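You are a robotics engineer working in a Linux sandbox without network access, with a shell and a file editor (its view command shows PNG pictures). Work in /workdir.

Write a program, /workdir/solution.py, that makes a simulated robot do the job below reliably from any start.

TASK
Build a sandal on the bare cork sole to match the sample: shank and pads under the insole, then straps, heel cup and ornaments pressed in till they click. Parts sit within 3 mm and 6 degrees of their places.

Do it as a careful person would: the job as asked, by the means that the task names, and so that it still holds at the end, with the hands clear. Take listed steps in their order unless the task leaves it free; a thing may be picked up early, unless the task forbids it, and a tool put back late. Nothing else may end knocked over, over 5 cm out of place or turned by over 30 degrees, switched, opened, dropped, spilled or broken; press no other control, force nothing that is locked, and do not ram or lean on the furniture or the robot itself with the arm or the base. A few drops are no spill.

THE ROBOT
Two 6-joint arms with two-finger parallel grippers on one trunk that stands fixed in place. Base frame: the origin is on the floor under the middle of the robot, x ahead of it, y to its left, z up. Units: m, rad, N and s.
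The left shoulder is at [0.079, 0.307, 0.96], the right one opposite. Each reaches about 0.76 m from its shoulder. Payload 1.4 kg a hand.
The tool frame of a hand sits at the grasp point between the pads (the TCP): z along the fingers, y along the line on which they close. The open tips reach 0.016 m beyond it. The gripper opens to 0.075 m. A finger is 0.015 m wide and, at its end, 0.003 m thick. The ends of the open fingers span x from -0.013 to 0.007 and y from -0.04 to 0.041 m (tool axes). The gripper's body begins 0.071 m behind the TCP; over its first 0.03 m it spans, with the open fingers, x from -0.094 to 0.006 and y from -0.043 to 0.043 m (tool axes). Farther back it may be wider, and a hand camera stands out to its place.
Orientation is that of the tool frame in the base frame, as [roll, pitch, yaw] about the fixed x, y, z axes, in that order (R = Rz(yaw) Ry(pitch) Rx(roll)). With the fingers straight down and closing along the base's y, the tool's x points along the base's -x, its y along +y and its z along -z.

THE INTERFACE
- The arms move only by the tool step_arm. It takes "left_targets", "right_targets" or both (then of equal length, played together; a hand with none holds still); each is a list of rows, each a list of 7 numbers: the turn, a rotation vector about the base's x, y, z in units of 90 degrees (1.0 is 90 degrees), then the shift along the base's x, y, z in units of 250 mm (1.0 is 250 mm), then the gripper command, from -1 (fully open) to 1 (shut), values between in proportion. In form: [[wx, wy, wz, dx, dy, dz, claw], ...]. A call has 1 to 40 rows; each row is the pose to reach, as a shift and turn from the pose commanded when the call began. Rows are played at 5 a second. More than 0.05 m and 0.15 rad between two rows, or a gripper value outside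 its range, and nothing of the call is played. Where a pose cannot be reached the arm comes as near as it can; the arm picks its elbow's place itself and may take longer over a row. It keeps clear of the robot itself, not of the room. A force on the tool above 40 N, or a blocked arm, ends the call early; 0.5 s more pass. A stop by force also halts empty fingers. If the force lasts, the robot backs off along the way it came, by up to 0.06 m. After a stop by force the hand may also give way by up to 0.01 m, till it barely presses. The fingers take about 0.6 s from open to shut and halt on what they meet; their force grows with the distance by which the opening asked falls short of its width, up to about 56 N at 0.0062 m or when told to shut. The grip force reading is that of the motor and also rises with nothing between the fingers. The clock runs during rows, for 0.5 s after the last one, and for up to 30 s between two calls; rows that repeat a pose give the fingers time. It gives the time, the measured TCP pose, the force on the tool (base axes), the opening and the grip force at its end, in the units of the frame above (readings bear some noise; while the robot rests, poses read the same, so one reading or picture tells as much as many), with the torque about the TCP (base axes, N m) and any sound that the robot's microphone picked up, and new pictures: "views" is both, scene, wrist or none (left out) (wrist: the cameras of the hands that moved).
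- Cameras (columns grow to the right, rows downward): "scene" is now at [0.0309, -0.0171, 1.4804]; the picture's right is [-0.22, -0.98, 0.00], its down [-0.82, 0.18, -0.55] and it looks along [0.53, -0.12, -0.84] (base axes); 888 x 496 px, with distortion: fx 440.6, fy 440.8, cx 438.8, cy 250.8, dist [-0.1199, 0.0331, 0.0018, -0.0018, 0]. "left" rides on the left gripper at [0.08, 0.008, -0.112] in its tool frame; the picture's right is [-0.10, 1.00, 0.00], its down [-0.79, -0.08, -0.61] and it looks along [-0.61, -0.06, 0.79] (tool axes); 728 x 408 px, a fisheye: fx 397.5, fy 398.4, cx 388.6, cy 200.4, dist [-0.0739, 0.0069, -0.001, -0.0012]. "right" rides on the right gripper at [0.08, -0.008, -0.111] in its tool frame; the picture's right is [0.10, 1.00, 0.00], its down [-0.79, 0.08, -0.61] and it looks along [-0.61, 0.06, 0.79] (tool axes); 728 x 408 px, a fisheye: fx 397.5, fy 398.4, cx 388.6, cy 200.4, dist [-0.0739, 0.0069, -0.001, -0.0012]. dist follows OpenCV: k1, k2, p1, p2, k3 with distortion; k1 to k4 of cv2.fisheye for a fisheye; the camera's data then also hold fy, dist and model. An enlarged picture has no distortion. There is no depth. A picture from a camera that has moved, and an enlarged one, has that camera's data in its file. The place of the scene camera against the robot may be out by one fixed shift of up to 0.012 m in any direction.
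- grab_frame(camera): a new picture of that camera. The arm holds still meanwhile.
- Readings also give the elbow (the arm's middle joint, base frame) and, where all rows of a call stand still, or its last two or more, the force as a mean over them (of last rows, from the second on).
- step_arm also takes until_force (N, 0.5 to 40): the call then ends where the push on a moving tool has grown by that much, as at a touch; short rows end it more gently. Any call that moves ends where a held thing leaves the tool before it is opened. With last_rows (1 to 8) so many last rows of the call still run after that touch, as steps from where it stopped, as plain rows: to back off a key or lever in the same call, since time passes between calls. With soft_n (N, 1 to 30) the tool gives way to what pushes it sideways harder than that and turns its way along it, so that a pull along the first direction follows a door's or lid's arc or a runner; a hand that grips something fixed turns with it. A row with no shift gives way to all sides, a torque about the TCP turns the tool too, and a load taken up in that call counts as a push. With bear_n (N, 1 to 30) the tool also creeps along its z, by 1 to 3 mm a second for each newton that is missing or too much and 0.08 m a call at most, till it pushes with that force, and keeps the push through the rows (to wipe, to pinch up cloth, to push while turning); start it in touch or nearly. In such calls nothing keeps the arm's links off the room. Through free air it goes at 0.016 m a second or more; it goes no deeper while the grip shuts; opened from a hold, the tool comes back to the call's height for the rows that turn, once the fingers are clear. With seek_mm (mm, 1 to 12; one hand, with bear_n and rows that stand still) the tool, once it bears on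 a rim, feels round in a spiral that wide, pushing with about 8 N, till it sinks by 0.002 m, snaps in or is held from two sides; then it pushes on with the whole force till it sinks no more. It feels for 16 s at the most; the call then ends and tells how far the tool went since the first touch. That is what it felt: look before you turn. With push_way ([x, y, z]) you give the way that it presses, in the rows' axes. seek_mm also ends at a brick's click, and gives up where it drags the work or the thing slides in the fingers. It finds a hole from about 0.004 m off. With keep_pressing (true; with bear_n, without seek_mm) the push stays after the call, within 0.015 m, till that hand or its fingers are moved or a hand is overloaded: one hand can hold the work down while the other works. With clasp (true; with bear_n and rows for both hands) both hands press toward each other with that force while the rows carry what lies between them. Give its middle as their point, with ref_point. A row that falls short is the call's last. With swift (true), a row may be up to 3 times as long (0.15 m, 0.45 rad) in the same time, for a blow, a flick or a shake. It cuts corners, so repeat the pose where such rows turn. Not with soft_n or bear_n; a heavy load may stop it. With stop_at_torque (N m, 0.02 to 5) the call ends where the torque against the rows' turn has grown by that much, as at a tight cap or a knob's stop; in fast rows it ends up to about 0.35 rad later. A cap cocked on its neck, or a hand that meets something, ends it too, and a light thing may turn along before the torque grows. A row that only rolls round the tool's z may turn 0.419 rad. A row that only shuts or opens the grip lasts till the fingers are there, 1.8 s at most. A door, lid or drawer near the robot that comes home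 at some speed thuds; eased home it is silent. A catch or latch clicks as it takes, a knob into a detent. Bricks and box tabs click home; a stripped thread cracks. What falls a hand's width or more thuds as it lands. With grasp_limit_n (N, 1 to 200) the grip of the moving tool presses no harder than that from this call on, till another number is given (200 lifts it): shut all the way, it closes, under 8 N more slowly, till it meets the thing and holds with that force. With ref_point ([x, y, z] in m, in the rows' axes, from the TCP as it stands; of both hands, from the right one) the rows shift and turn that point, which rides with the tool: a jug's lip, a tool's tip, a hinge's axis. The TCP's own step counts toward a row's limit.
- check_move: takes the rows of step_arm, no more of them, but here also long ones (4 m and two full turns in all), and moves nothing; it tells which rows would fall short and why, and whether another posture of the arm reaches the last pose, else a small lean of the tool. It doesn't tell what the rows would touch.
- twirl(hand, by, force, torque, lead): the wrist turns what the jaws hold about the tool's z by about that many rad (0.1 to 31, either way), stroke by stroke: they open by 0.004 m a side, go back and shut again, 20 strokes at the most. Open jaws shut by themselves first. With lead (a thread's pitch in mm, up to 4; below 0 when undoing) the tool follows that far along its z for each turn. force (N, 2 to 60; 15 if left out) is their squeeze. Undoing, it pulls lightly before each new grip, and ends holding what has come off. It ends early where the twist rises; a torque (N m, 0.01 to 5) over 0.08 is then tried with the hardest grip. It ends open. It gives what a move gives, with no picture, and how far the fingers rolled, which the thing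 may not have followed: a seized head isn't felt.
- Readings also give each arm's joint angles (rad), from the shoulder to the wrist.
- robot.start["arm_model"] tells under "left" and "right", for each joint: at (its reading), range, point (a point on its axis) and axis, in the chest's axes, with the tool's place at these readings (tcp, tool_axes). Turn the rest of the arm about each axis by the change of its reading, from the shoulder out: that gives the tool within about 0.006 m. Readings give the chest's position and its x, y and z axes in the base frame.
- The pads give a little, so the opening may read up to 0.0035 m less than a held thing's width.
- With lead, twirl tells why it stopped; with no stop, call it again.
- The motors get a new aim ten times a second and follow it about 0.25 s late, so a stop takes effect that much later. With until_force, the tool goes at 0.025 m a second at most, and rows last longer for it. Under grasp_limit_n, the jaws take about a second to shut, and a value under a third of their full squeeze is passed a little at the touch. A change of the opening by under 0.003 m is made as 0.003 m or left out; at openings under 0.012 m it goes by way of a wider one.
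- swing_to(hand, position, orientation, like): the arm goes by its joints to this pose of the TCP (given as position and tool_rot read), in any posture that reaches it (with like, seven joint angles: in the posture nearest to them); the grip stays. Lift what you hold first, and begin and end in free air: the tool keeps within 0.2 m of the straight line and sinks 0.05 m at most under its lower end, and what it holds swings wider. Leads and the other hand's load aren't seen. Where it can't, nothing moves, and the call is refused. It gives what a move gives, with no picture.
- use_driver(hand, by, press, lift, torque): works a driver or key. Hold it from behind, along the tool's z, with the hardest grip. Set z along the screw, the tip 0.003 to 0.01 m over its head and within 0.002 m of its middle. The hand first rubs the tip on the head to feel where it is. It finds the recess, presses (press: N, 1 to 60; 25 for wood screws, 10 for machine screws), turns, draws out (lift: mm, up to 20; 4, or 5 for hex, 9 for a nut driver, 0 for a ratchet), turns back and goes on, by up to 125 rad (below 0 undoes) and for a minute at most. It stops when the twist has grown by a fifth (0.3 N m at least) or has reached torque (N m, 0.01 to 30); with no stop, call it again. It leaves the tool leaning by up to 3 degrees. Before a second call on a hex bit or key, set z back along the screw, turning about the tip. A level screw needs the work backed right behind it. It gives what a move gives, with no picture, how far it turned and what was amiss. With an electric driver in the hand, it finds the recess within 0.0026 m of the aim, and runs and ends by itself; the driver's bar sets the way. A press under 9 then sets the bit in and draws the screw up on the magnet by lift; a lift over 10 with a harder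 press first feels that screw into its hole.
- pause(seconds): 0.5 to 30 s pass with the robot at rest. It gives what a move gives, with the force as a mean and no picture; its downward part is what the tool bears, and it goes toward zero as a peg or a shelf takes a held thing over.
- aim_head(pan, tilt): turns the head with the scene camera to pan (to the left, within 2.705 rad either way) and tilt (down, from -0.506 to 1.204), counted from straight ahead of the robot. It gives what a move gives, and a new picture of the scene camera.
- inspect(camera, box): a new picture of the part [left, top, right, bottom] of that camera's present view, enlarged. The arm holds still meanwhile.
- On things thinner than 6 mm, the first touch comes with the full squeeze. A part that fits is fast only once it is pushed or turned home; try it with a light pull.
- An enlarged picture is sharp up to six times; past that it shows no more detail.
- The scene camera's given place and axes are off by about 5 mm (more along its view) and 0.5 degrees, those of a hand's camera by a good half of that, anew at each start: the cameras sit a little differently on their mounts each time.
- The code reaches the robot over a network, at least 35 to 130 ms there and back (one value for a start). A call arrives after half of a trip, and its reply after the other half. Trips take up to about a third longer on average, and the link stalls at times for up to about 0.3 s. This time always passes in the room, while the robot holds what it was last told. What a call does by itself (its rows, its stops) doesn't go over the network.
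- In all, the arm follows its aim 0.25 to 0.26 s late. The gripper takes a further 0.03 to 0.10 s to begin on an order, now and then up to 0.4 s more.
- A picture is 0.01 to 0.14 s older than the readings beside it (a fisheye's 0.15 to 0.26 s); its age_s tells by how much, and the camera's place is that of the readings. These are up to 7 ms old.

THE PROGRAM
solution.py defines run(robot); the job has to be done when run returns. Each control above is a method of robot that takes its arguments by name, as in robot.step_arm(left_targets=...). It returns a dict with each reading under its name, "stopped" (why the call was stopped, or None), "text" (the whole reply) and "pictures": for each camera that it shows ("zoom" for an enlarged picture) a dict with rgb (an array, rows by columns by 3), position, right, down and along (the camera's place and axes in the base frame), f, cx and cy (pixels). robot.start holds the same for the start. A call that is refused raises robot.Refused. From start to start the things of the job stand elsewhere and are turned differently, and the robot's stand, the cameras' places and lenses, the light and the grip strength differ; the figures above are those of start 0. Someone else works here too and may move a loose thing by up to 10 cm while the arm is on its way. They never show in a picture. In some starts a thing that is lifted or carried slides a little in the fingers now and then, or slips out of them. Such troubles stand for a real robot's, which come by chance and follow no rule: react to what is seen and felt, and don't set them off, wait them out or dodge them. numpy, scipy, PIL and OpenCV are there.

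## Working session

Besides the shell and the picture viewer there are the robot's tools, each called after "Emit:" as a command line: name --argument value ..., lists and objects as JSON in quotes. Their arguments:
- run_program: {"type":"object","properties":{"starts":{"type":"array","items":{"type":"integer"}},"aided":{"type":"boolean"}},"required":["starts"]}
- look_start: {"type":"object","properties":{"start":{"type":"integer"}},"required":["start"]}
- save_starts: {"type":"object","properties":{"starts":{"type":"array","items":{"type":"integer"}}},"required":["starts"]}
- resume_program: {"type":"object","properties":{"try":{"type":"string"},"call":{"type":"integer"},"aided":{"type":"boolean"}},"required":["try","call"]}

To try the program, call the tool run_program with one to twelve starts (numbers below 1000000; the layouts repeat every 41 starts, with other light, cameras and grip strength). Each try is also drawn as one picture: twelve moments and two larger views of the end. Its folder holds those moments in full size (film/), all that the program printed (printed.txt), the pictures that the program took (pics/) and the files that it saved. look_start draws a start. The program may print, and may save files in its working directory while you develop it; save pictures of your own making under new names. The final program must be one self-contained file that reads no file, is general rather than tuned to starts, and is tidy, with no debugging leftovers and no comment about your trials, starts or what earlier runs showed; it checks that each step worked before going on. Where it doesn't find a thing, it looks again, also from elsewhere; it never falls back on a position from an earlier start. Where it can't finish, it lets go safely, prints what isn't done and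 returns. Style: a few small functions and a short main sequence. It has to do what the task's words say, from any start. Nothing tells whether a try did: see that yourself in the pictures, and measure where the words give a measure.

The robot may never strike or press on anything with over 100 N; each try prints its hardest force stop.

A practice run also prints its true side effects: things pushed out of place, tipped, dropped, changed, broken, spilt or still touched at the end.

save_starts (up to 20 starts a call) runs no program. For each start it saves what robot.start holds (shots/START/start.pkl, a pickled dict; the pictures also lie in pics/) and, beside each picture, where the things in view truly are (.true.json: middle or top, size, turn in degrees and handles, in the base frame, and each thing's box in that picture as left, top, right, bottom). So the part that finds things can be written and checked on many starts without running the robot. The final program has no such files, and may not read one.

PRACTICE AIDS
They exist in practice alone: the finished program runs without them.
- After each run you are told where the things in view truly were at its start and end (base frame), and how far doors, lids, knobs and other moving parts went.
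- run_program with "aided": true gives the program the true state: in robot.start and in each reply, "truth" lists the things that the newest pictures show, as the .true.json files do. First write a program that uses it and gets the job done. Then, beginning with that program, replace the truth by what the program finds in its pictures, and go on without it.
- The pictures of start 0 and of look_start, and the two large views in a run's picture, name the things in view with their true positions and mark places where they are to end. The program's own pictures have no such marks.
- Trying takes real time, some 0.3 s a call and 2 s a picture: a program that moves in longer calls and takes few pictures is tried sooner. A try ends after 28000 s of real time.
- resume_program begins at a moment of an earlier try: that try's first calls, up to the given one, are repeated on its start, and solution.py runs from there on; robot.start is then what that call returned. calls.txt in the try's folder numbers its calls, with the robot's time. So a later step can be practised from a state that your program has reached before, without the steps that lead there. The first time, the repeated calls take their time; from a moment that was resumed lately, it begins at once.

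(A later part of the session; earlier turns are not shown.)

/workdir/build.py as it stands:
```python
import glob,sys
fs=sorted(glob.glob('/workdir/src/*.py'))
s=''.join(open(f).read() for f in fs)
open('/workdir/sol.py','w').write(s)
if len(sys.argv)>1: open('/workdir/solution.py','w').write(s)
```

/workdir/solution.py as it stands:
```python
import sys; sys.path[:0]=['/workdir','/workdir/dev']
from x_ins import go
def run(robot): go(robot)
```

```bash
cd /workdir && cat src/85_fit.py src/90_main.py
```

```text
# ---------------------------------------------------------------- fitting the parts

DEPTHS = {**dict.fromkeys(SEATS, TAB), **{name: pocket[3] for name, pocket in POCKETS.items()}, "insole": TOP - FLOOR, **PINS}
BESIDE = {"heel pad": (0, 20, 9), "forefoot pad": (0, -20, 9), "small stud": (6, 0, 5.4), "buckle": (0, 5, 3.6), "large stud": (0, 7, 5.6)}
SEARCH = [(0, 0), (0, 0), (1, 0), (-1, 0), (0, 0), (0, 1), (0, -1), (1.8, 0), (0, 0), (-1.8, 0), (0, 1.8), (0, -1.8)]
FORCES = (12, 19, 24, 28, 32, 35)
SHOULDER, WRIST_JOINTS = np.array([0, 1, 0, 0, 0, 0]), np.array([0, 0, 0, 1, 1, 1])


def look_at_seat(bench, hand, name):
    T = bench.poses["sole"] @ SEATS[name]
    around = np.array(list(itertools.product((-0.05, 0.05), (-0.05, 0.05), (0.005,))))
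    return hand.look(np.r_[apply(T, np.r_[around, few(SOLIDS[name].points)]), hand.tool[None, :3, 3]])


def sight_seat(bench, hand, picture, name):
    """Measures the sole in a picture, and gives the pose in which the part belongs."""
    T, solid, others = bench.poses["sole"], bench.solid("sole"), bench.in_view(hand, "sole")
    prior = belief(T, T @ SEATS[name], [0.004, 0.004, 0.002, 0.01, 0.01, 0.02])
    fit = Fit([(picture, others)], solid, T, prior, reaches(picture, T @ SEATS[name], 4), swung(picture, solid, T, 0.01, others[-2:]), 1500)
    trace("sole", hand, picture, solid, fit, T, others)
    if fit.quality < 0.45:
        raise Trouble("the sole is not where it was")
    bench.poses["sole"] = fit.T
    if name not in CARRIERS:
        return fit.T @ SEATS[name]
    T, solid = fit.T @ SEATS[CARRIERS[name]], CLOSE_UP[CARRIERS[name]]
    others.append((sandal(tuple(part for part in bench.built if part != CARRIERS[name])), fit.T))
    fit = Fit([(picture, others)], solid, T, [0.0004] * 3 + [0.015, 0.005, 0.01], reaches(picture, T, 2))
    trace("carrier", hand, picture, solid, fit, T, others)
    return fit.T @ inv(SEATS[CARRIERS[name]]) @ SEATS[name]


def sight_held(bench, hand):
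    """Measures the held part and its seat in one picture."""
    picture = look_at_seat(bench, hand, hand.held)
    check_hold(bench, hand, picture)
    return sight_seat(bench, hand, picture, hand.held)


def span_of(name):
    return 0 if name in ROUND else 0.007 if name == "buckle" else 0.8 * SOLIDS[name].high[:2].max()


def miss_of(name, off):
    """The farthest sideways shift of a part's mating points, for this gap between two poses."""
    return np.hypot(*off[:2]) + span_of(name) * abs(off[5])


def touch_off(bench, hand, twin):
    """Rests a small part beside its place: the height at which it bears tells how far it is from the camera."""
    name = hand.held
    aside = seat(*BESIDE[name])
    spot = sight_held(bench, hand) @ aside @ twin
    hover = hand.inverse(raised(spot, 0.006) @ inv(hand.hold))[0]
    hand.go(hover, pace=0.01)
    hand.go(hover - SHOULDER * 0.012 / hand.jacobian(hover, spot[:3, 3])[2, 1], pace=0.003, free=False)
    spot = sight_held(bench, hand) @ aside @ twin
    ray = middle_of(name, hand.tool @ hand.hold) - (hand.tool @ hand.mount)[:3, 3]
    hand.range = np.linalg.norm(ray) * (1 + gap(spot, hand.tool @ hand.hold)[2] / ray[2])
    trace("touch", gap(hand.tool @ hand.hold, spot) * [1e3, 1e3, 1e3, 57, 57, 57], "stretch", gap(hand.hold, hand.seen)[:3] * 1e3)
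    hand.go(hover, hand.inverse(raised(mouth_of(hand, spot @ inv(aside @ twin) @ twin), 0.006) @ inv(hand.hold))[0], pace=0.006)


def mouth_of(hand, seat_pose):
    """The pose at which the held part, or else the fingertips, come down on the rim of its place."""
    below = max(0, -apply(inv(hand.hold), tips(hand.width))[:, 2].min())
    return raised(seat_pose, DEPTHS[hand.held] * MM + below)


def line_up(bench, hand, twin):
    """Aims the held part with the wrist, so that the shoulder alone will lower it into its place. Gives that pose and step."""
    name = hand.held
    for tries in range(10):
        mouth = mouth_of(hand, sight_held(bench, hand) @ twin)
        joints, T = hand.joints, hand.tool @ hand.hold
        J, off = hand.jacobian(joints, T[:3, 3]), gap(mouth, T)
        weights = np.array([1, 1, 1, 0.01, 0.01, span_of(name) + 0.005])
        step = np.linalg.lstsq(J * (SHOULDER + WRIST_JOINTS) * weights[:, None], off * weights, rcond=None)[0]
        tilt, miss = np.hypot(*(off - J @ step)[3:5]), miss_of(name, off - J[:, 1] * off[2] / J[2, 1])
        trace("aim", off * [1e3, 1e3, 1e3, 57, 57, 57], f"miss {miss * 1e3:.1f} tilt {tilt * 57:.1f}")
        if not 1.5 * MM < -off[2] < 8 * MM or tilt * (span_of(name) + 0.03) > (1.2 + 0.1 * tries) * MM:
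            hand.go(hand.inverse(mouth @ inv(hand.hold))[0] + SHOULDER * 4.5 * MM / J[2, 1], pace=0.01)
        elif miss > (0.6 + 0.1 * tries) * MM:
            hand.go(joints + step * WRIST_JOINTS)
        else:
            return mouth, (off[2] - 3.5 * MM) / J[2, 1]
    raise Trouble(f"the {name} cannot be lined up")


def set_in(bench, hand, twin):
    """Lowers the held part into the mouth of its place, and tries again for as long as it lands beside that."""
    name = hand.held
    bench.travel(hand, hand.inverse(raised(mouth_of(hand, bench.poses["sole"] @ SEATS[name] @ twin), 0.012) @ inv(hand.hold))[0])
    for tries, (x, y) in enumerate(SEARCH):
        if tries % 4 == 0 and name in BESIDE:
            touch_off(bench, hand, twin)
        mouth, step = line_up(bench, hand, twin if name in INLAYS else twin @ seat(x, y, 0))
        hover = hand.joints
        hand.go(hover + SHOULDER * step, pace=0.002, free=False)
        if name not in INLAYS:
            trace("landed", gap(hand.tool @ hand.hold, mouth) * [1e3, 1e3, 1e3, 57, 57, 57])
            hand.push(raised(mouth, -0.002) @ inv(hand.hold), mouth[:3, 3], -5 * UP)
        mouth = mouth_of(hand, sight_seat(bench, hand, look_at_seat(bench, hand, name), name) @ twin)
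        off = gap(mouth, hand.tool @ hand.hold)
        trace("down", -off * [1e3, 1e3, 1e3, 57, 57, 57])
        if off[2] > 1.6 * MM or name in INLAYS and miss_of(name, off) < (0.9 + 0.1 * tries) * MM:
            return mouth
        hand.push(hand.tool, mouth[:3, 3], 0 * UP, 1)
        hand.go(hover, pace=0.004)
    raise Trouble(f"the {name} does not go in")


def bear_down(hand, tool, point, forces):
    """Presses on a point, harder and harder until there is a click."""
    before = hand.rig.snaps
    for force in forces:
        hand.push(tool, point, -force * UP, 3)
        trace("pressed", force, gap(hand.tool, tool) * [1e3, 1e3, 1e3, 57, 57, 57], hand.reading("ft_force"), hand.rig.snaps - before)
        if hand.rig.snaps > before:
            break
    hand.push(tool, point, -2 * UP, 3)


def tipped(name, T):
    """Poses of an inlay that has caught on one side of its hollow."""
    rise = DEPTHS[name] * MM / 2
    for way in turn(2, np.arange(8) * np.pi / 4)[:, 0]:
        slope = 3 * rise / np.ptp(apply(T, SOLIDS[name].points) @ way)
        yield nudged(T, np.r_[0.002 * way + rise * UP, slope * np.cross(way, UP)])


def sight_part(bench, hand, name, guess, twin):
    """Measures a part that was left in its place: gives its pose and its seat. Its range from the camera is in some doubt."""
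    guess, picture = inv(bench.poses["sole"]) @ guess, look_at_seat(bench, hand, name)
    bench.poses[name] = bench.poses["sole"] @ SEATS[name]
    seat_pose, solid, others = sight_seat(bench, hand, picture, name) @ twin, CLOSE_UP[name], bench.in_view(hand, name)

    def fitted(T, spread):
        prior = belief(T, T, spread * np.r_[1, 1, 1, 1 / solid.high[[1, 0]], 1 / solid.radius])
        return Fit([(picture, others)], solid, T, prior, reaches(picture, T, 2.5))

    fit = fitted(seat_pose, 0.0005)
    if fit.quality < 0.85:
        guesses = [seat_pose, bench.poses["sole"] @ guess, *(tipped(name, seat_pose) if name in INLAYS else ())]
        trace("home", fit.quality)
        fit = max(fit, *(fitted(T, 0.002) for T in guesses), key=lambda f: f.quality + 0.08 * (f is fit))
    trace("part " + name, hand, picture, solid, fit, seat_pose, others)
    if fit.quality < 0.5:
        raise Trouble(f"the {name} is not at its place")
    ray = unit(fit.T[:3, 3] - picture.T[:3, 3])
    bench.poses[name] = shift(ray * np.clip((seat_pose - fit.T)[:3, 3] @ ray, -0.005, 0.005)) @ fit.T
    return bench.poses[name], seat_pose


def fingertip_at(bench, hand, name, point, edge):
    """The best pose of the closed hand for pressing down on a point, so many mm toward the lower edge of its end."""
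    turns = [turn(2, yaw) @ turn(1, np.pi + lean) for yaw in np.radians(range(0, 360, 15)) for lean in np.radians(range(-45, 46, 5))]
    tools = np.array([pose(R, point - R @ [-edge * MM * np.clip(5 * R[2, 0], -1, 1), 0, 17.2 * MM]) for R in turns])
    costs = posture_costs(hand, bench.room(name), raised(tools, 0.012), 0) + 2 * np.abs(tools[:, 2, 0])
    costs += 0.5 * np.abs(hand.inverse(tools)[0] - hand.joints).max(1)
    if np.isinf(costs.min()):
        raise Trouble("there is no room for a fingertip")
    return tools[costs.argmin()]


def press_home(bench, hand, name):
    """Presses on the top of a part with the closed fingertips."""
    top = shift(0, 0, SOLIDS[name].high[2])
    point = (bench.poses["sole"] @ SEATS[name] @ top)[:3, 3]
    tool, hand.opening = shift(-point) @ fingertip_at(bench, hand, name, point, 4.5), 0
    bench.travel(hand, hand.inverse(shift(point + 0.014 * UP) @ tool)[0])
    point = (sight_seat(bench, hand, look_at_seat(bench, hand, name), name) @ top)[:3, 3]
    tool = shift(point) @ tool
    hand.reach(raised(tool, 0.006))
    trace("over", gap(hand.tool, tool) * 1e3, tool[2, :3])
    hand.reach(raised(tool, -0.002), free=False)
    bear_down(hand, tool, point, FORCES)
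    hand.reach(raised(tool, 0.01), raised(tool, 0.025))


def stroke(bench, hand, name, T, seat_pose):
    """Presses on an inlay with the closed fingertips and draws it toward its place."""
    top, way = apply(T, np.array([[0, 0, SOLIDS[name].high[2]]]))[0], ((seat_pose - T)[:3, 3] + 0.01 * T[:3, 2]) * [1, 1, 0]
    back, tool = hand.joints, fingertip_at(bench, hand, name, top, 7.7)
    hand.grip(0)
    hand.reach(raised(tool, 0.02), raised(tool, 0.006))
    hand.reach(raised(tool, -0.003), free=False)
    start = hand.tool
    for drag in (0.8, 1.3, 1.7, 2.1):
        hand.push(shift(way - 0.002 * UP) @ start, top, drag * unit(way) - 2.5 * UP, 1)
        trace("stroke", drag, (hand.tool - start)[:3, 3] * 1e3)
        if (hand.tool - start)[:3, 3] @ unit(way) > np.linalg.norm(way) + 1.5 * MM:
            break
    hand.push(hand.tool, top, -6 * UP)
    hand.push(hand.tool, top, 0 * UP, 1)
    hand.go(hand.inverse(raised(hand.tool, 0.012))[0], back, pace=0.02)


def fit_in(bench, hand, twin):
    """Puts the held part into its place, and sees that it sits there and, unless it is an inlay, has clicked."""
    name, snaps = hand.held, bench.rig.snaps
    try:
        mouth = set_in(bench, hand, twin)
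        if name not in INLAYS and bench.rig.snaps == snaps:
            hand.grip(0, grasp_limit_n=30 if name in ARCHES else 45)
            middle = mouth @ seat(0, CUP_MIDDLE if name == "heel cup" else 0, 0)
            bear_down(hand, raised(mouth, -DEPTHS[name] * MM) @ inv(hand.hold), middle[:3, 3], FORCES[:5])
    except Trouble:
        if bench.rig.snaps == snaps:
            raise
    T = let_go(hand)
    for _ in range(6 if name in INLAYS else 4):
        if name not in INLAYS and bench.rig.snaps > snaps:
            return
        T, seat_pose = sight_part(bench, hand, name, T, twin)
        trace("unseated", unseated(name, T, seat_pose) * 1e3)
        if name in INLAYS and unseated(name, T, seat_pose) < 1.8 * MM:
            return
        if name in INLAYS:
            stroke(bench, hand, name, T, seat_pose)
        elif unseated(name, T, seat_pose) < 0.008 and name != "heel cup":
            press_home(bench, hand, name)
        else:
            break
    raise Trouble(f"the {name} does not sit right")


def install(bench, name):
    """Takes a part to its place, by way of the table if it has to be turned or handed over."""
    plan = Plan(bench.hands, name, bench.poses["sole"] @ SEATS[name], bench.room(name))
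    for _ in range(5):
        hand = pick(bench, name, plan)
        goal, seated = plan.goal(hand, inv(hand.hold), hand.grasp.opening, hand.grasp.final)
        if seated:
            fit_in(bench, hand, inv(plan.seats[0]) @ goal)
            bench.built += (name,)
            bench.poses.pop(name, None)
            trace("built", name)
            return
        put_down(bench, hand, goal)
    raise Trouble(f"the {name} cannot be brought to its place")


# ---------------------------------------------------------------- the job

def locate(bench, name, near=None, overall=True):
    """Finds a thing: close to where it was last, then from the head, then all over the table with the hands' cameras."""
    if near is not None and name not in bench.poses:
        scan(bench, np.r_[np.clip(near[:2, 3], bench.table[0] + 0.05, bench.table[1] - 0.05), TABLE_Z])
    if overall and name not in bench.poses:
        survey(bench)
    grid = [np.r_[bench.table[0] + (x, y), TABLE_Z] for y in np.linspace(0.14, 1.06, 6) for x in (0.1, 0.3)]
    neighbour = bench.poses.get(SUPPORTS.get(name, ("stand",))[0]) if near is None else near
    for spot in sorted(grid, key=lambda spot: 0 if neighbour is None else np.linalg.norm(spot - neighbour[:3, 3])):
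        if name not in bench.poses:
            scan(bench, spot)
    if name not in bench.poses:
        raise Missing(f"the {name} is nowhere to be seen")


def free_hands(bench):
    """Puts down whatever is still held."""
    for hand in bench.hands:
        name = hand.held
        if name:
            try:
                hand.grip(0)
                if hand.width > 1:
                    hand.reach(raised(hand.tool, 0.015))
                    survey(bench)
                    plan = Plan(bench.hands, name, bench.poses["sole"] @ SEATS[name], bench.room())
                    put_down(bench, hand, plan.goal(hand, inv(hand.hold), hand.grasp.opening, False)[0])
            except MISHAPS as trouble:
                print(f"{name}: {trouble}")
        if hand.held:
            bench.poses[name] = hand.tool @ hand.hold
            with contextlib.suppress(Trouble):
                let_go(hand)


def build(bench, name):
    """Installs one part, and starts on it afresh after any mishap."""
    last = None
    for tries in range(8):
        try:
            locate(bench, name, last, overall=tries % 3 != 2)
            return install(bench, name)
        except MISHAPS as trouble:
            print(f"{name}: {trouble}")
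            trace("TROUBLE", trouble)
            if isinstance(trouble, Missing) and tries > 1:
                break
            free_hands(bench)
            last = bench.poses.pop(name, last)
    raise Trouble(f"the {name} could not be fitted")


def prepare(bench):
    """Learns where the table and all things are, and where the hands truly are."""
    for hand in bench.hands:
        hand.synchronise()
    survey(bench)
    locate(bench, "sole")
    calibrate(bench)
    for name in wanted(bench):
        with contextlib.suppress(Trouble):
            locate(bench, name, overall=False)


def run(robot):
    bench = Bench(robot)
    try:
        prepare(bench)
        for name in SEATS:
            build(bench, name)
    except MISHAPS as trouble:
        print(f"Stopped: {trouble}. Not fitted: {', '.join(loose(bench))}.")
    for hand in bench.hands:
        with contextlib.suppress(*MISHAPS):
            bench.park(hand)
```

```bash
cd /workdir && cat src/30_vision.py src/40_find.py
```

```text
# ---------------------------------------------------------------- seeing

def tone(rgb):
    """Brightness, redness and yellowness, such that light and colour cast only add to them."""
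    r, g, b = np.moveaxis(np.log(np.asarray(rgb, np.float32) + 6), -1, 0)
    return np.stack([0.35 * (r + g + b) / 3, 1.3 * (r - g), 0.9 * (g - b)], -1).astype(np.float32)


def sample(image, pixels):
    x, y = np.moveaxis(pixels.astype(np.float32), -1, 0)
    return cv2.remap(image, x, y, cv2.INTER_LINEAR, borderMode=cv2.BORDER_REPLICATE)


def raw_pixels(lens, points):
    """Where points in a camera's frame show in its distorted picture."""
    r = np.linalg.norm(points[:, :2], axis=1, keepdims=True) + 1e-9
    out = np.arctan2(r, points[:, 2:]) if lens["model"] == "fisheye" else r / points[:, 2:]
    return lens["f"] * out * (1 + lens["dist"][0] * out ** 2 + lens["dist"][1] * out ** 4) * points[:, :2] / r + [lens["cx"], lens["cy"]]


class Picture:
    """A picture without distortion and its camera's pose in some frame."""

    def __init__(self, shot, T=None):
        self.T = pose(np.c_[shot["right"], shot["down"], shot["along"]], shot["position"]) if T is None else T
        self.f, self.centre = shot["f"], np.array([shot["cx"], shot["cy"]]) - 0.5
        self.rgb = np.asarray(shot["rgb"])
        self.size = np.array(self.rgb.shape[1::-1])
        self.blurs = {}

    def placed(self, T):
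        other = copy.copy(self)
        other.T = T
        return other

    def scale(self, point):
        """Pixels to a metre at this point."""
        return self.f / ((point - self.T[:3, 3]) @ self.T[:3, 2])

    def tones(self, blur):
        if blur not in self.blurs:
            self.blurs[blur] = tone(cv2.GaussianBlur(self.rgb.astype(np.float32), (0, 0), blur))
        return self.blurs[blur]

    def pixels(self, points):
        local = (points - self.T[:3, 3]) @ self.T[:3, :3]
        return local[..., :2] / np.maximum(local[..., 2:], 1e-3) * self.f + self.centre

    def shows(self, points, margin=0):
        pixels = self.pixels(points)
        return ((pixels > margin) & (pixels < self.size - margin)).all(-1)

    def read(self, pixels, blur):
        return sample(self.tones(blur), pixels)


class Outline:
    """Points on the visible edges of a solid, with the change of tone to be expected across each."""

    def __init__(self, picture, solid, T, others=(), count=400):
        view = inv(picture.T)
        local = view @ T
        front = ((inv(local)[:3, 3] - solid.anchor) * solid.normal).sum(1) > 0
        a, b = front[solid.sides.T]
        edges = np.flatnonzero((a != b) | (a & solid.sharp))
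        ends = picture.pixels(apply(T, solid.ends[edges]))
        along = ends[:, 1] - ends[:, 0]
        shown = ((ends.max(1) > 0) & (ends.min(1) < picture.size)).all(1)
        run = np.r_[0, np.cumsum(np.minimum(np.linalg.norm(along, axis=1), 1000) * shown + 1e-9)]
        at = (np.arange(count) + (0.5 + 0.618 * np.arange(count)) % 1) / count * run[-1]
        k = np.maximum(np.searchsorted(run, at) - 1, 0)
        edge, part = edges[k], (at - run[k]) / (run[k + 1] - run[k])
        points = solid.ends[edge, 0] + part[:, None] * (solid.ends[edge, 1] - solid.ends[edge, 0])
        depth, pixels = apply(local, points)[:, 2], picture.pixels(apply(T, points))
        normal = unit(along[k])[:, ::-1] * [1, -1]
        rays = (np.r_[pixels - 0.05 * normal, pixels + 0.05 * normal] - picture.centre) / picture.f
        z, face = solid.hit(local, rays)
        own = face >= 0
        material = np.where(own, solid.material[face], TABLE)
        for other, place in others:
            z2, face2 = other.hit(view @ place, rays)
            nearer = z2 < z
            z[nearer], material[nearer], own[nearer] = z2[nearer], other.material[face2[nearer]], False
        z, own, material, face = (v.reshape(2, -1) for v in (z, own, material, face))
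        on = own & ((np.abs(z - depth) < 0.6 * MM) | (face[..., None] == solid.sides[edge]).any(-1))
        smooth = on.all(0) & (material[0] == material[1]) & (solid.normal[face].prod(0).sum(1) > 0.8)
        keep = on.any(0) & (on | (z > depth - 0.6 * MM)).all(0) & ~smooth & picture.shows(apply(T, points), 3) & (depth > 0.02)
        self.edge, self.part, self.points, self.normal = edge[keep], part[keep], points[keep], normal[keep]
        self.pixels, self.material, self.on = pixels[keep], material[:, keep], on[:, keep]
        self.change = TONES[self.material[1]] - TONES[self.material[0]]
        self.plain = np.linalg.norm(self.change, axis=1) < 0.05
        self.change[self.plain] = [0.1, 0, 0]
        self.spacing = run[-1] / count

    def strength(self, step):
        """How well steps of tone, one set for each point, agree with those expected: 0 to 1."""
        shape = (-1,) + (1,) * (step.ndim - 2)
        size = np.linalg.norm(self.change, axis=1).reshape(shape)
        seen = np.einsum("n...k,nk->n...", step, unit(self.change).astype(np.float32))
        seen = np.where(self.plain.reshape(shape), np.abs(step[..., 0]), seen)
        return np.maximum(seen, 0) / (np.abs(seen) + 0.25 * size + 0.03)

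    def measure(self, picture, reach):
        """Offset of the best edge within reach (pixels) along each point's normal, and its strength."""
        blur = 0.8 if reach < 10 else 1.5
        stride = max(0.5, reach / 16)
        s = np.arange(-reach, reach + 0.01, stride)
        line = self.pixels[:, None] + s[:, None] * self.normal[:, None]
        n, t = self.normal[:, None], self.normal[:, None, ::-1] * [1, -1]
        step = sum(picture.read(line + 1.3 * blur * n + k * t, blur) - picture.read(line - 1.3 * blur * n + k * t, blur)
                   for k in (-1.5, 0, 1.5)) / 3
        power = self.strength(step)
        peak = (power[:, 1:-1] >= power[:, :-2]) & (power[:, 1:-1] > power[:, 2:])
        best = np.argmax(peak * power[:, 1:-1] * (1 - 0.35 * (s[1:-1] / reach) ** 2), axis=1)
        rows = np.arange(len(best))
        a, b, c = (power[rows, best + i] for i in range(3))
        offset = s[best + 1] + stride * np.clip(0.5 * (a - c) / np.minimum(a - 2 * b + c, -1e-6), -1, 1)
        return offset, b * peak[rows, best]


def slopes(picture, outline, T):
    """Pixels by which each outline point moves along its normal for a nudge of the pose T."""
    world = apply(T, outline.points)
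    local = (world - picture.T[:3, 3]) @ picture.T[:3, :3]
    n = outline.normal
    g = np.c_[n, -(n * local[:, :2]).sum(1) / local[:, 2]] * (picture.f / local[:, 2:]) @ picture.T[:3, :3].T
    return np.c_[g, np.cross(world - T[:3, 3], g)]


def slide(picture, outline, reach):
    """The shift in the picture, up to reach pixels, at which the outline fits best, and how well."""
    stride = max(1.5, reach / 20)
    s = np.arange(-reach, reach + 0.01, stride)
    grid = np.stack(np.meshgrid(s, s), -1).reshape(-1, 2)
    blur = round(0.7 * stride * 2) / 2
    at, n = outline.pixels[:, None] + grid, 1.5 * blur * outline.normal[:, None]
    power = outline.strength(picture.read(at + n, blur) - picture.read(at - n, blur))
    weight = np.where(outline.plain, 0.3, 1.0)
    score = weight @ power / weight.sum() * (1 - 0.1 * (grid ** 2).sum(1) / reach ** 2)
    return grid[score.argmax()], score.max()


def swung(picture, solid, T, reach, others=()):
    """The pose T, swung about the camera by up to reach metres to where the solid's outline fits best."""
    outline = Outline(picture, solid, T, others, 250)
    if len(outline.points) < 15:
        return T
    eye, middle = picture.T[:3, 3], apply(T, outline.points).mean(0)
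    step = picture.T[:3, :2] @ slide(picture, outline, reach * picture.scale(middle))[0] / picture.scale(middle)
    R = Rotation.align_vectors([middle + step - eye], [middle - eye])[0].as_matrix()
    return pose(R, eye - R @ eye) @ T


def belief(T, pivot, spread):
    """Information on the pose T, from spreads of its shift and turn along and about the axes of a pivot."""
    back, arm = pivot[:3, :3].T, pivot[:3, 3] - T[:3, 3]
    A = np.block([[back, back @ np.cross(np.eye(3), arm).T], [0 * back, back]]) / np.array(spread)[:, None]
    return A.T @ A


class Fit:
    """The pose of a solid that best explains the edges in some pictures, given a guess and its spread."""

    def __init__(self, views, solid, guess, spread, reaches=(16, 8, 4, 3), start=None, count=500):
        self.T = guess if start is None else start
        prior = np.diag(1 / np.square(spread)) if np.ndim(spread) == 1 else spread
        self.quality, self.info, self.seen = 0.0, prior, 0
        for reach in reaches:
            outlines = [(p, Outline(p, solid, self.T, others, count)) for p, others in views]
            outlines = [(p, o) for p, o in outlines if len(o.points)]
            if sum(len(o.points) for _, o in outlines) < 15:
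                self.quality = 0.0
                return
            J = np.concatenate([slopes(p, o, self.T) for p, o in outlines])
            offset, power = np.concatenate([o.measure(p, reach) for p, o in outlines], axis=1)
            plain = np.concatenate([o.plain for _, o in outlines])
            density = np.concatenate([np.full(len(o.points), min(1, o.spacing / 12)) for _, o in outlines])
            trust = np.clip(power / 0.6, 0, 1) ** 2 * np.where(plain, 0.3, 1) * density
            d, pull = np.zeros(6), gap(guess, self.T)
            for scale in reach * np.geomspace(0.6, 0.2, 6):
                w = trust / (1 + ((offset - J @ d) / scale) ** 2) ** 2 / (0.7 * scale) ** 2
                self.info = J.T @ (w[:, None] * J) + prior
                d = np.linalg.solve(self.info, J.T @ (w * offset) + prior @ pull)
            self.T = nudged(self.T, d)
            good = (np.abs(offset - J @ d) < reach / 2) & (power > 0.3)
            self.quality, self.seen = np.average(good, weights=np.where(plain, 0.1, 1)), len(good)


# ---------------------------------------------------------------- finding things on the table

TABLE_Z, TABLE_SIZE = 0.74, np.array([0.42, 1.2])
TILTS = {"shank": (0,), "toe strap": (0, 90), "wide strap": (0, 90), "instep strap": (0, 90), "heel cup": (0, 90),
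         "small stud": (0, 42, 90, 180), "large stud": (0, 31, 90, 180), "buckle": (0, 180)}
SUPPORTS = {"shank": ("block", 0.012), "insole": ("rest", 0.014), "buckle": ("stand", 0.018)}
ROUND = ("heel pad", "small stud", "large stud")
SEARCH_ORDER = (("sole",), ("sample",), ("insole", "buckle", "shank", "heel pad", "forefoot pad", "sign"), ("stand",),
                ("heel cup", *ARCHES), ("large stud", "small stud"))
REVERSIBLE = ("shank", "forefoot pad", "buckle", *ARCHES)
PROPS = [np.eye(3), *turn(0, [-0.45, 0.45]), *turn(1, [-0.45, 0.45])]


def lying(name, tilt, x=0.0, y=0.0, yaw=0.0, level=0.0, prop=PROPS[0]):
    """Pose of a thing that rests, tilted by so many degrees and perhaps propped up, with its middle over (x, y)."""
    solid, R = SOLIDS[name], prop @ turn(0, np.radians(tilt))
    base = np.r_[(R @ solid.middle)[:2], (solid.points @ R[2]).min()]
    return pose(turn(2, yaw), [x, y, TABLE_Z + level]) @ pose(R, -base)


def middle_of(name, T):
    return apply(T, SOLIDS[name].middle[None])[..., 0, :]


def settled(name, T):
    """The resting pose that is nearest to T."""
    x, y, z = middle_of(name, T)
    tilt = np.degrees(np.arccos(np.clip(T[2, 2], -1, 1)))
    tilt = min(TILTS.get(name, (0,)), key=lambda t: abs(t - tilt))
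    yaw = np.arctan2(T[1, 0], T[0, 0]) if tilt % 180 == 0 else np.arctan2(T[0, 2], -T[1, 2])
    return min((lying(name, tilt, x, y, yaw, level) for level in levels_of(name)), key=lambda P: abs(middle_of(name, P)[2] - z))


def perched(name, T):
    """Whether a part lies on or against another thing."""
    heights = np.sort(apply(np.array([T, settled(name, T)]), SOLIDS[name].points)[..., 2])
    return name in SEATS and np.abs(heights[0] - heights[1]).max() > 0.007


def unseated(name, T, seat_pose):
    """The farthest that a point of the part lies from its place; a round part may be turned."""
    off = gap(T, seat_pose) * [1, 1, 1, 1, 1, name not in ROUND]
    return np.linalg.norm(off[:3] + np.cross(off[3:], SOLIDS[name].points @ T[:3, :3].T), axis=1).max()


def twins_of(name):
    """Turns that leave a part looking the same."""
    count = 24 if name in ROUND else 2 if name in REVERSIBLE else 1
    return pose(turn(2, np.arange(count) * 2 * np.pi / count))


def levels_of(name):
    return (SUPPORTS[name][1], 0.0) if name in SUPPORTS else (0.0,)


def yaws_of(name, tilt, step):
    if name in ROUND and tilt % 180 == 0:
        return np.zeros(1)
    return np.arange(0, np.pi if name in REVERSIBLE and tilt % 180 == 0 else 2 * np.pi, np.radians(step))


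def top_view(shots, size=0.0006):
    """One picture, looking straight down, from several that were taken from the same place."""
    first = Picture(shots[0])
    eye, R = first.T[:3, 3], np.array([[0, -1, 0], [-1, 0, 0], [0, 0, -1.0]])
    f, centre = (eye[2] - TABLE_Z) / size, (np.array([0.9, 0.92]) - eye[1::-1]) / size
    rgb = np.zeros((int(0.82 / size), int(1.7 / size), 3), np.uint8)
    back = np.linalg.inv([[f, 0, centre[0] - 0.5], [0, f, centre[1] - 0.5], [0, 0, 1]])
    for p in map(Picture, shots):
        warp = np.array([[p.f, 0, p.centre[0]], [0, p.f, p.centre[1]], [0, 0, 1]]) @ p.T[:3, :3].T @ R @ back
        cv2.warpPerspective(p.rgb, warp, rgb.shape[1::-1], rgb, cv2.INTER_LINEAR | cv2.WARP_INVERSE_MAP,
                            cv2.BORDER_TRANSPARENT)
    return Picture({"rgb": rgb, "f": f, "cx": centre[0], "cy": centre[1]}, pose(R, eye))


def ground(picture, pixels, height=TABLE_Z):
    """Where the rays of these pixels come down to that height."""
    rays = np.concatenate([(pixels - picture.centre) / picture.f, np.ones(pixels.shape[:-1] + (1,))], -1)
    rays = rays @ picture.T[:3, :3].T
    return picture.T[:3, 3] + rays * (height - picture.T[2, 3]) / np.minimum(rays[..., 2:], -1e-3)


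def find_table(view):
    """Near right and far left corner of the table's top."""
    step = 0.004
    grid = np.stack(np.meshgrid(np.arange(0.1, 0.92, step), np.arange(-0.9, 1.0, step), [TABLE_Z], indexing="ij"), -1)[:, :, 0]
    tones = view.read(view.pixels(grid), 1.5)
    central = (np.abs(grid[..., 0] - 0.48) < 0.1) & (np.abs(grid[..., 1]) < 0.4)
    off = np.linalg.norm((tones - np.median(tones[central], axis=0)) * [0.2, 1, 1], axis=-1)
    deep, wide = np.rint(TABLE_SIZE / step).astype(int)
    weights = np.repeat([-4, 0, 1, 4], [8, 3, deep - 8, 8])[:, None] * np.ones(wide)
    sums = cv2.matchTemplate(np.exp(-(off / 0.06) ** 2).astype(np.float32), weights.astype(np.float32), cv2.TM_CCORR)
    row, column = np.unravel_index(sums.argmax(), sums.shape)
    light = np.median(tones[:, column:column + wide, 0], axis=1)
    near_far = np.clip(row + 11 + deep + np.arange(-4, 12), 0, len(light) - 1)
    shadow = near_far[(light - ndimage.median_filter(light, 7))[near_far].argmin()]
    corner = np.array([grid[shadow, 0, 0] - step - TABLE_SIZE[0], grid[0, column, 1]])
    return np.array([corner, corner + TABLE_SIZE])


class Finder:
    """Finds resting things in one picture by their colours, and checks them by their edges."""

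    def __init__(self, picture, table, known=()):
        self.picture, self.others, self.close = picture, [], bool(known)
        self.shrink = max(1, round(0.0012 * picture.f / (picture.T[2, 3] - TABLE_Z)))
        tones = picture.tones(0.8)[::self.shrink, ::self.shrink]
        spots = ground(picture, np.indices(tones.shape[1::-1]).T * self.shrink)[..., :2]
        self.on_table = ((spots > table[0]) & (spots < table[1])).all(-1)
        self.open = ((spots > table[0]) & (spots < table[1] + [0.07, 0.02])).all(-1)
        self.shown, self.level = np.full(self.open.shape, TABLE, np.uint8), np.zeros(self.open.shape)
        for solid, T in known:
            self.explain(solid, T)
        self.tones, self.unlike = tones - np.median(tones[self.on_table & self.open], axis=0), {}
        if self.close:
            near = {m: ndimage.binary_dilation(self.shown == m, iterations=3) for m in np.unique(self.shown)}
            expected = np.any([where & ((self.match(m) > 0.55) | (m == FINGER)) for m, where in near.items()], 0)
            self.open |= ndimage.binary_dilation(self.shown != TABLE, iterations=2) & ~expected

    def match(self, material):
        """How much each pixel is like this material: 1 if alike, 0 if no more so than the table."""
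        if material not in self.unlike:
            weights = np.array([0.6 if material in (BLACK, CARD) else 0.25, 1, 1], np.float32)
            apart = np.linalg.norm(TONES[material] * weights) if material not in (TABLE, MIRROR) else np.float32(1e-6)
            self.unlike[material] = np.linalg.norm((self.tones - TONES[material]) * weights, axis=-1) / apart
        return np.clip(1.3 * (1 - self.unlike[material]), 0, 1)

    def pattern(self, solid, T, cells=26):
        """Pixels of a grid over the solid and the material that each shows, and pixels all round it."""
        pixels = self.picture.pixels(apply(T, solid.points))
        pitch = np.ptp(pixels, axis=0).prod() ** 0.5 / cells
        grid = np.stack(np.meshgrid(*map(np.arange, pixels.min(0) - 3 * pitch, pixels.max(0) + 3 * pitch, [pitch] * 2)), -1)
        rays = (grid.reshape(-1, 2) - self.picture.centre) / self.picture.f
        face = solid.hit(inv(self.picture.T) @ T, rays)[1].reshape(grid.shape[:2])
        ring = ndimage.binary_dilation(face >= 0, iterations=3) & ~ndimage.binary_dilation(face >= 0)
        return grid[face >= 0] / self.shrink, solid.material[face[face >= 0]], grid[ring] / self.shrink

    def poses_at(self, name, peak):
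        """Poses in which a thing may lie at this place in the picture."""
        level = self.level[tuple(slice(max(0, i - 6), i + 7) for i in peak)].max() * self.close
        tilts = TILTS.get(name, (0,)) if self.close or name not in CARRIERS else (0,)
        for tilt, prop in itertools.product(tilts, PROPS if level and name in (*UPPERS, "shank") else PROPS[:1]):
            height = middle_of(name, lying(name, tilt, level=level or levels_of(name)[0], prop=prop))[2]
            x, y, _ = ground(self.picture, peak[::-1] * self.shrink, height)
            yield from (lying(name, tilt, x, y, yaw, level or levels_of(name)[0], prop) for yaw in yaws_of(name, tilt, 12))

    def guesses(self, name, solid):
        """Likely poses of a thing, by colour alone, each with its score."""
        centre = ground(self.picture, np.argwhere(self.on_table).mean(0)[::-1] * self.shrink)
        shares = np.bincount(self.pattern(solid, lying(name, 0, *centre[:2]))[1])
        radius = solid.radius * self.picture.f / (self.picture.T[2, 3] - TABLE_Z) / self.shrink
        maps = {m: cv2.GaussianBlur(self.match(m) * self.open, (0, 0), radius / 25) for m in np.unique(solid.material)}
        own = np.max([maps[m] for m in np.flatnonzero(shares > 0.15 * shares.sum())], axis=0)
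        heat = cv2.GaussianBlur(own * self.on_table, (0, 0), radius / 2.5)
        peaks = np.argwhere((heat == ndimage.maximum_filter(heat, int(radius) + 1)) & (heat > 0.03))
        steps = np.linspace(-0.6, 0.6, 17) * radius
        shifts = np.stack(np.meshgrid(steps, steps), -1).reshape(-1, 1, 2)
        for peak in sorted(peaks, key=lambda p: -heat[tuple(p)])[:3 if self.close else 5]:
            for T in self.poses_at(name, peak):
                inside, materials, ring = self.pattern(solid, T)
                score = sum(sample(maps[m], inside[materials == m] + shifts).sum(1) for m in np.unique(materials))
                score = (score - 0.7 * sample(own, ring + shifts).sum(1)) / len(inside)
                middle = middle_of(name, T)
                spot = ground(self.picture, (peak[::-1] + shifts[score.argmax(), 0]) * self.shrink, middle[2])
                yield score.max(), shift(spot - middle) @ T

    def check(self, name, solid, guess):
        height, lean = (0.01, 0.2) if perched(name, guess) else (0.002, 0.01)
        prior = belief(guess, shift(middle_of(name, guess)), [0.01, 0.01, height, lean, lean, 0.2])
        return Fit([(self.picture, self.others)], solid, guess, prior, (12, 8, 5, 3), count=250)

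    def find(self, name, solid):
        """A score from 0 to 1 and the best pose for a thing."""
        guesses = sorted(self.guesses(name, solid), key=lambda guess: -guess[0])[:12 if self.close else 5]
        fits = [(min(1, score / 0.5), self.check(name, solid, T)) for score, T in guesses]
        return max(((share * fit.quality * (fit.seen > 60), fit.T) for share, fit in fits), key=lambda f: f[0], default=(0, None))

    def search(self, solids, last):
        """Poses of those things that the picture shows: first those that are where they were, then the large and plain."""
        fits = {name: self.check(name, solid, last[name]) for name, solid in solids.items() if name in last}
        poses = {name: fit.T for name, fit in fits.items() if fit.quality > 0.65}
        for name, T in poses.items():
            self.explain(solids[name], T)
        for group in SEARCH_ORDER:
            found = {name: self.find(name, solids[name]) for name in group if name in solids and name not in poses}
            while found and max(score for score, _ in found.values()) > (0.58 if self.close else 0.4):
                name = max(found, key=lambda n: found[n][0])
                poses[name] = found.pop(name)[1]
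                self.explain(solids[name], poses[name])
                for other, (_, T) in found.items():
                    if T is not None and np.linalg.norm(middle_of(other, T) - middle_of(name, poses[name])) < 0.05:
                        found[other] = self.find(other, solids[other])
            for name in set(found) & set(last) - set(SEATS):
                self.explain(solids[name], last[name])
        return poses

    def explain(self, solid, T):
        """Leaves the pixels of a thing that was found out of further searches, and notes what they should show."""
        self.others.append((solid, T))
        points, materials = apply(T, solid.skin[0]), solid.skin[1]
        order = np.argsort(-points @ self.picture.T[:3, 2])
        order = order[self.picture.shows(points[order], self.shrink)]
        where = tuple(np.rint(self.picture.pixels(points[order]) / self.shrink).astype(int).T[::-1])
        self.shown[where], self.level[where] = materials[order], (points[order, 2] - TABLE_Z) * (materials[order] != FINGER)
        self.open &= cv2.dilate(self.shown, np.ones((4, 4), np.uint8)) == TABLE
```

```bash
cd /workdir; cat t.sh sum.sh full.sh; ./sum.sh runs/052 40 2>/dev/null | cut -c1-200 | head -70
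```

```text
#!/bin/bash
# t.sh RUNDIR a b [exclude-regex]: trace lines of calls a..b
sed -E 's/ +/ /g; s/\[ /[/g; s/\. / /g; s/\.\]/]/g; s/-0 /0 /g' /workdir/runs/$1/trace.txt | awk -F'[][]' -v a=$2 -v b=$3 '$2>=a && $2<=b' | grep -v -E "^\[[0-9]+\] (${4:-ZZZ})" | cut -c1-135
#!/bin/bash
# summary of runs with prefix $1
for d in /workdir/runs/$1*; do echo "== $(basename $d) $(grep -h WALL $d/trace.txt) built $(grep -c BUILT $d/trace.txt) landings $(grep -c '] down' $d/trace.txt) picks $(grep -c gripped $d/trace.txt) strokes $(grep -c 'stroke 0.8' $d/trace.txt)"; grep -h -E "TROUBLE" $d/trace.txt | cut -c1-110 | head -${2:-8}; grep -h -E "\] END" $d/trace.txt | python3 -c "
import sys,re
for l in sys.stdin:
    m=re.search(r'END (.*) TRUE \[(.*)\] yaw (.*) tilt (.*)',l)
    if not m: print('   ?',l.strip()); continue
    v=[float(x) for x in m[2].split()]
    if sum(x*x for x in v)**.5>2.6 or float(m[4])>3 or abs(float(m[3]))>3 and 'stud' not in m[1] and m[1]!='heel pad': print('   OFF',m[1],v,m[3],m[4],end=';')
print()"; done
cd /workdir; python3 build.py; cat > solution.py <<'F'
import sys; sys.path[:0]=['/workdir','/workdir/dev']
from harness import full
def run(robot): full(robot)
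F
== 052*  built  landings  picks  strokes 
```

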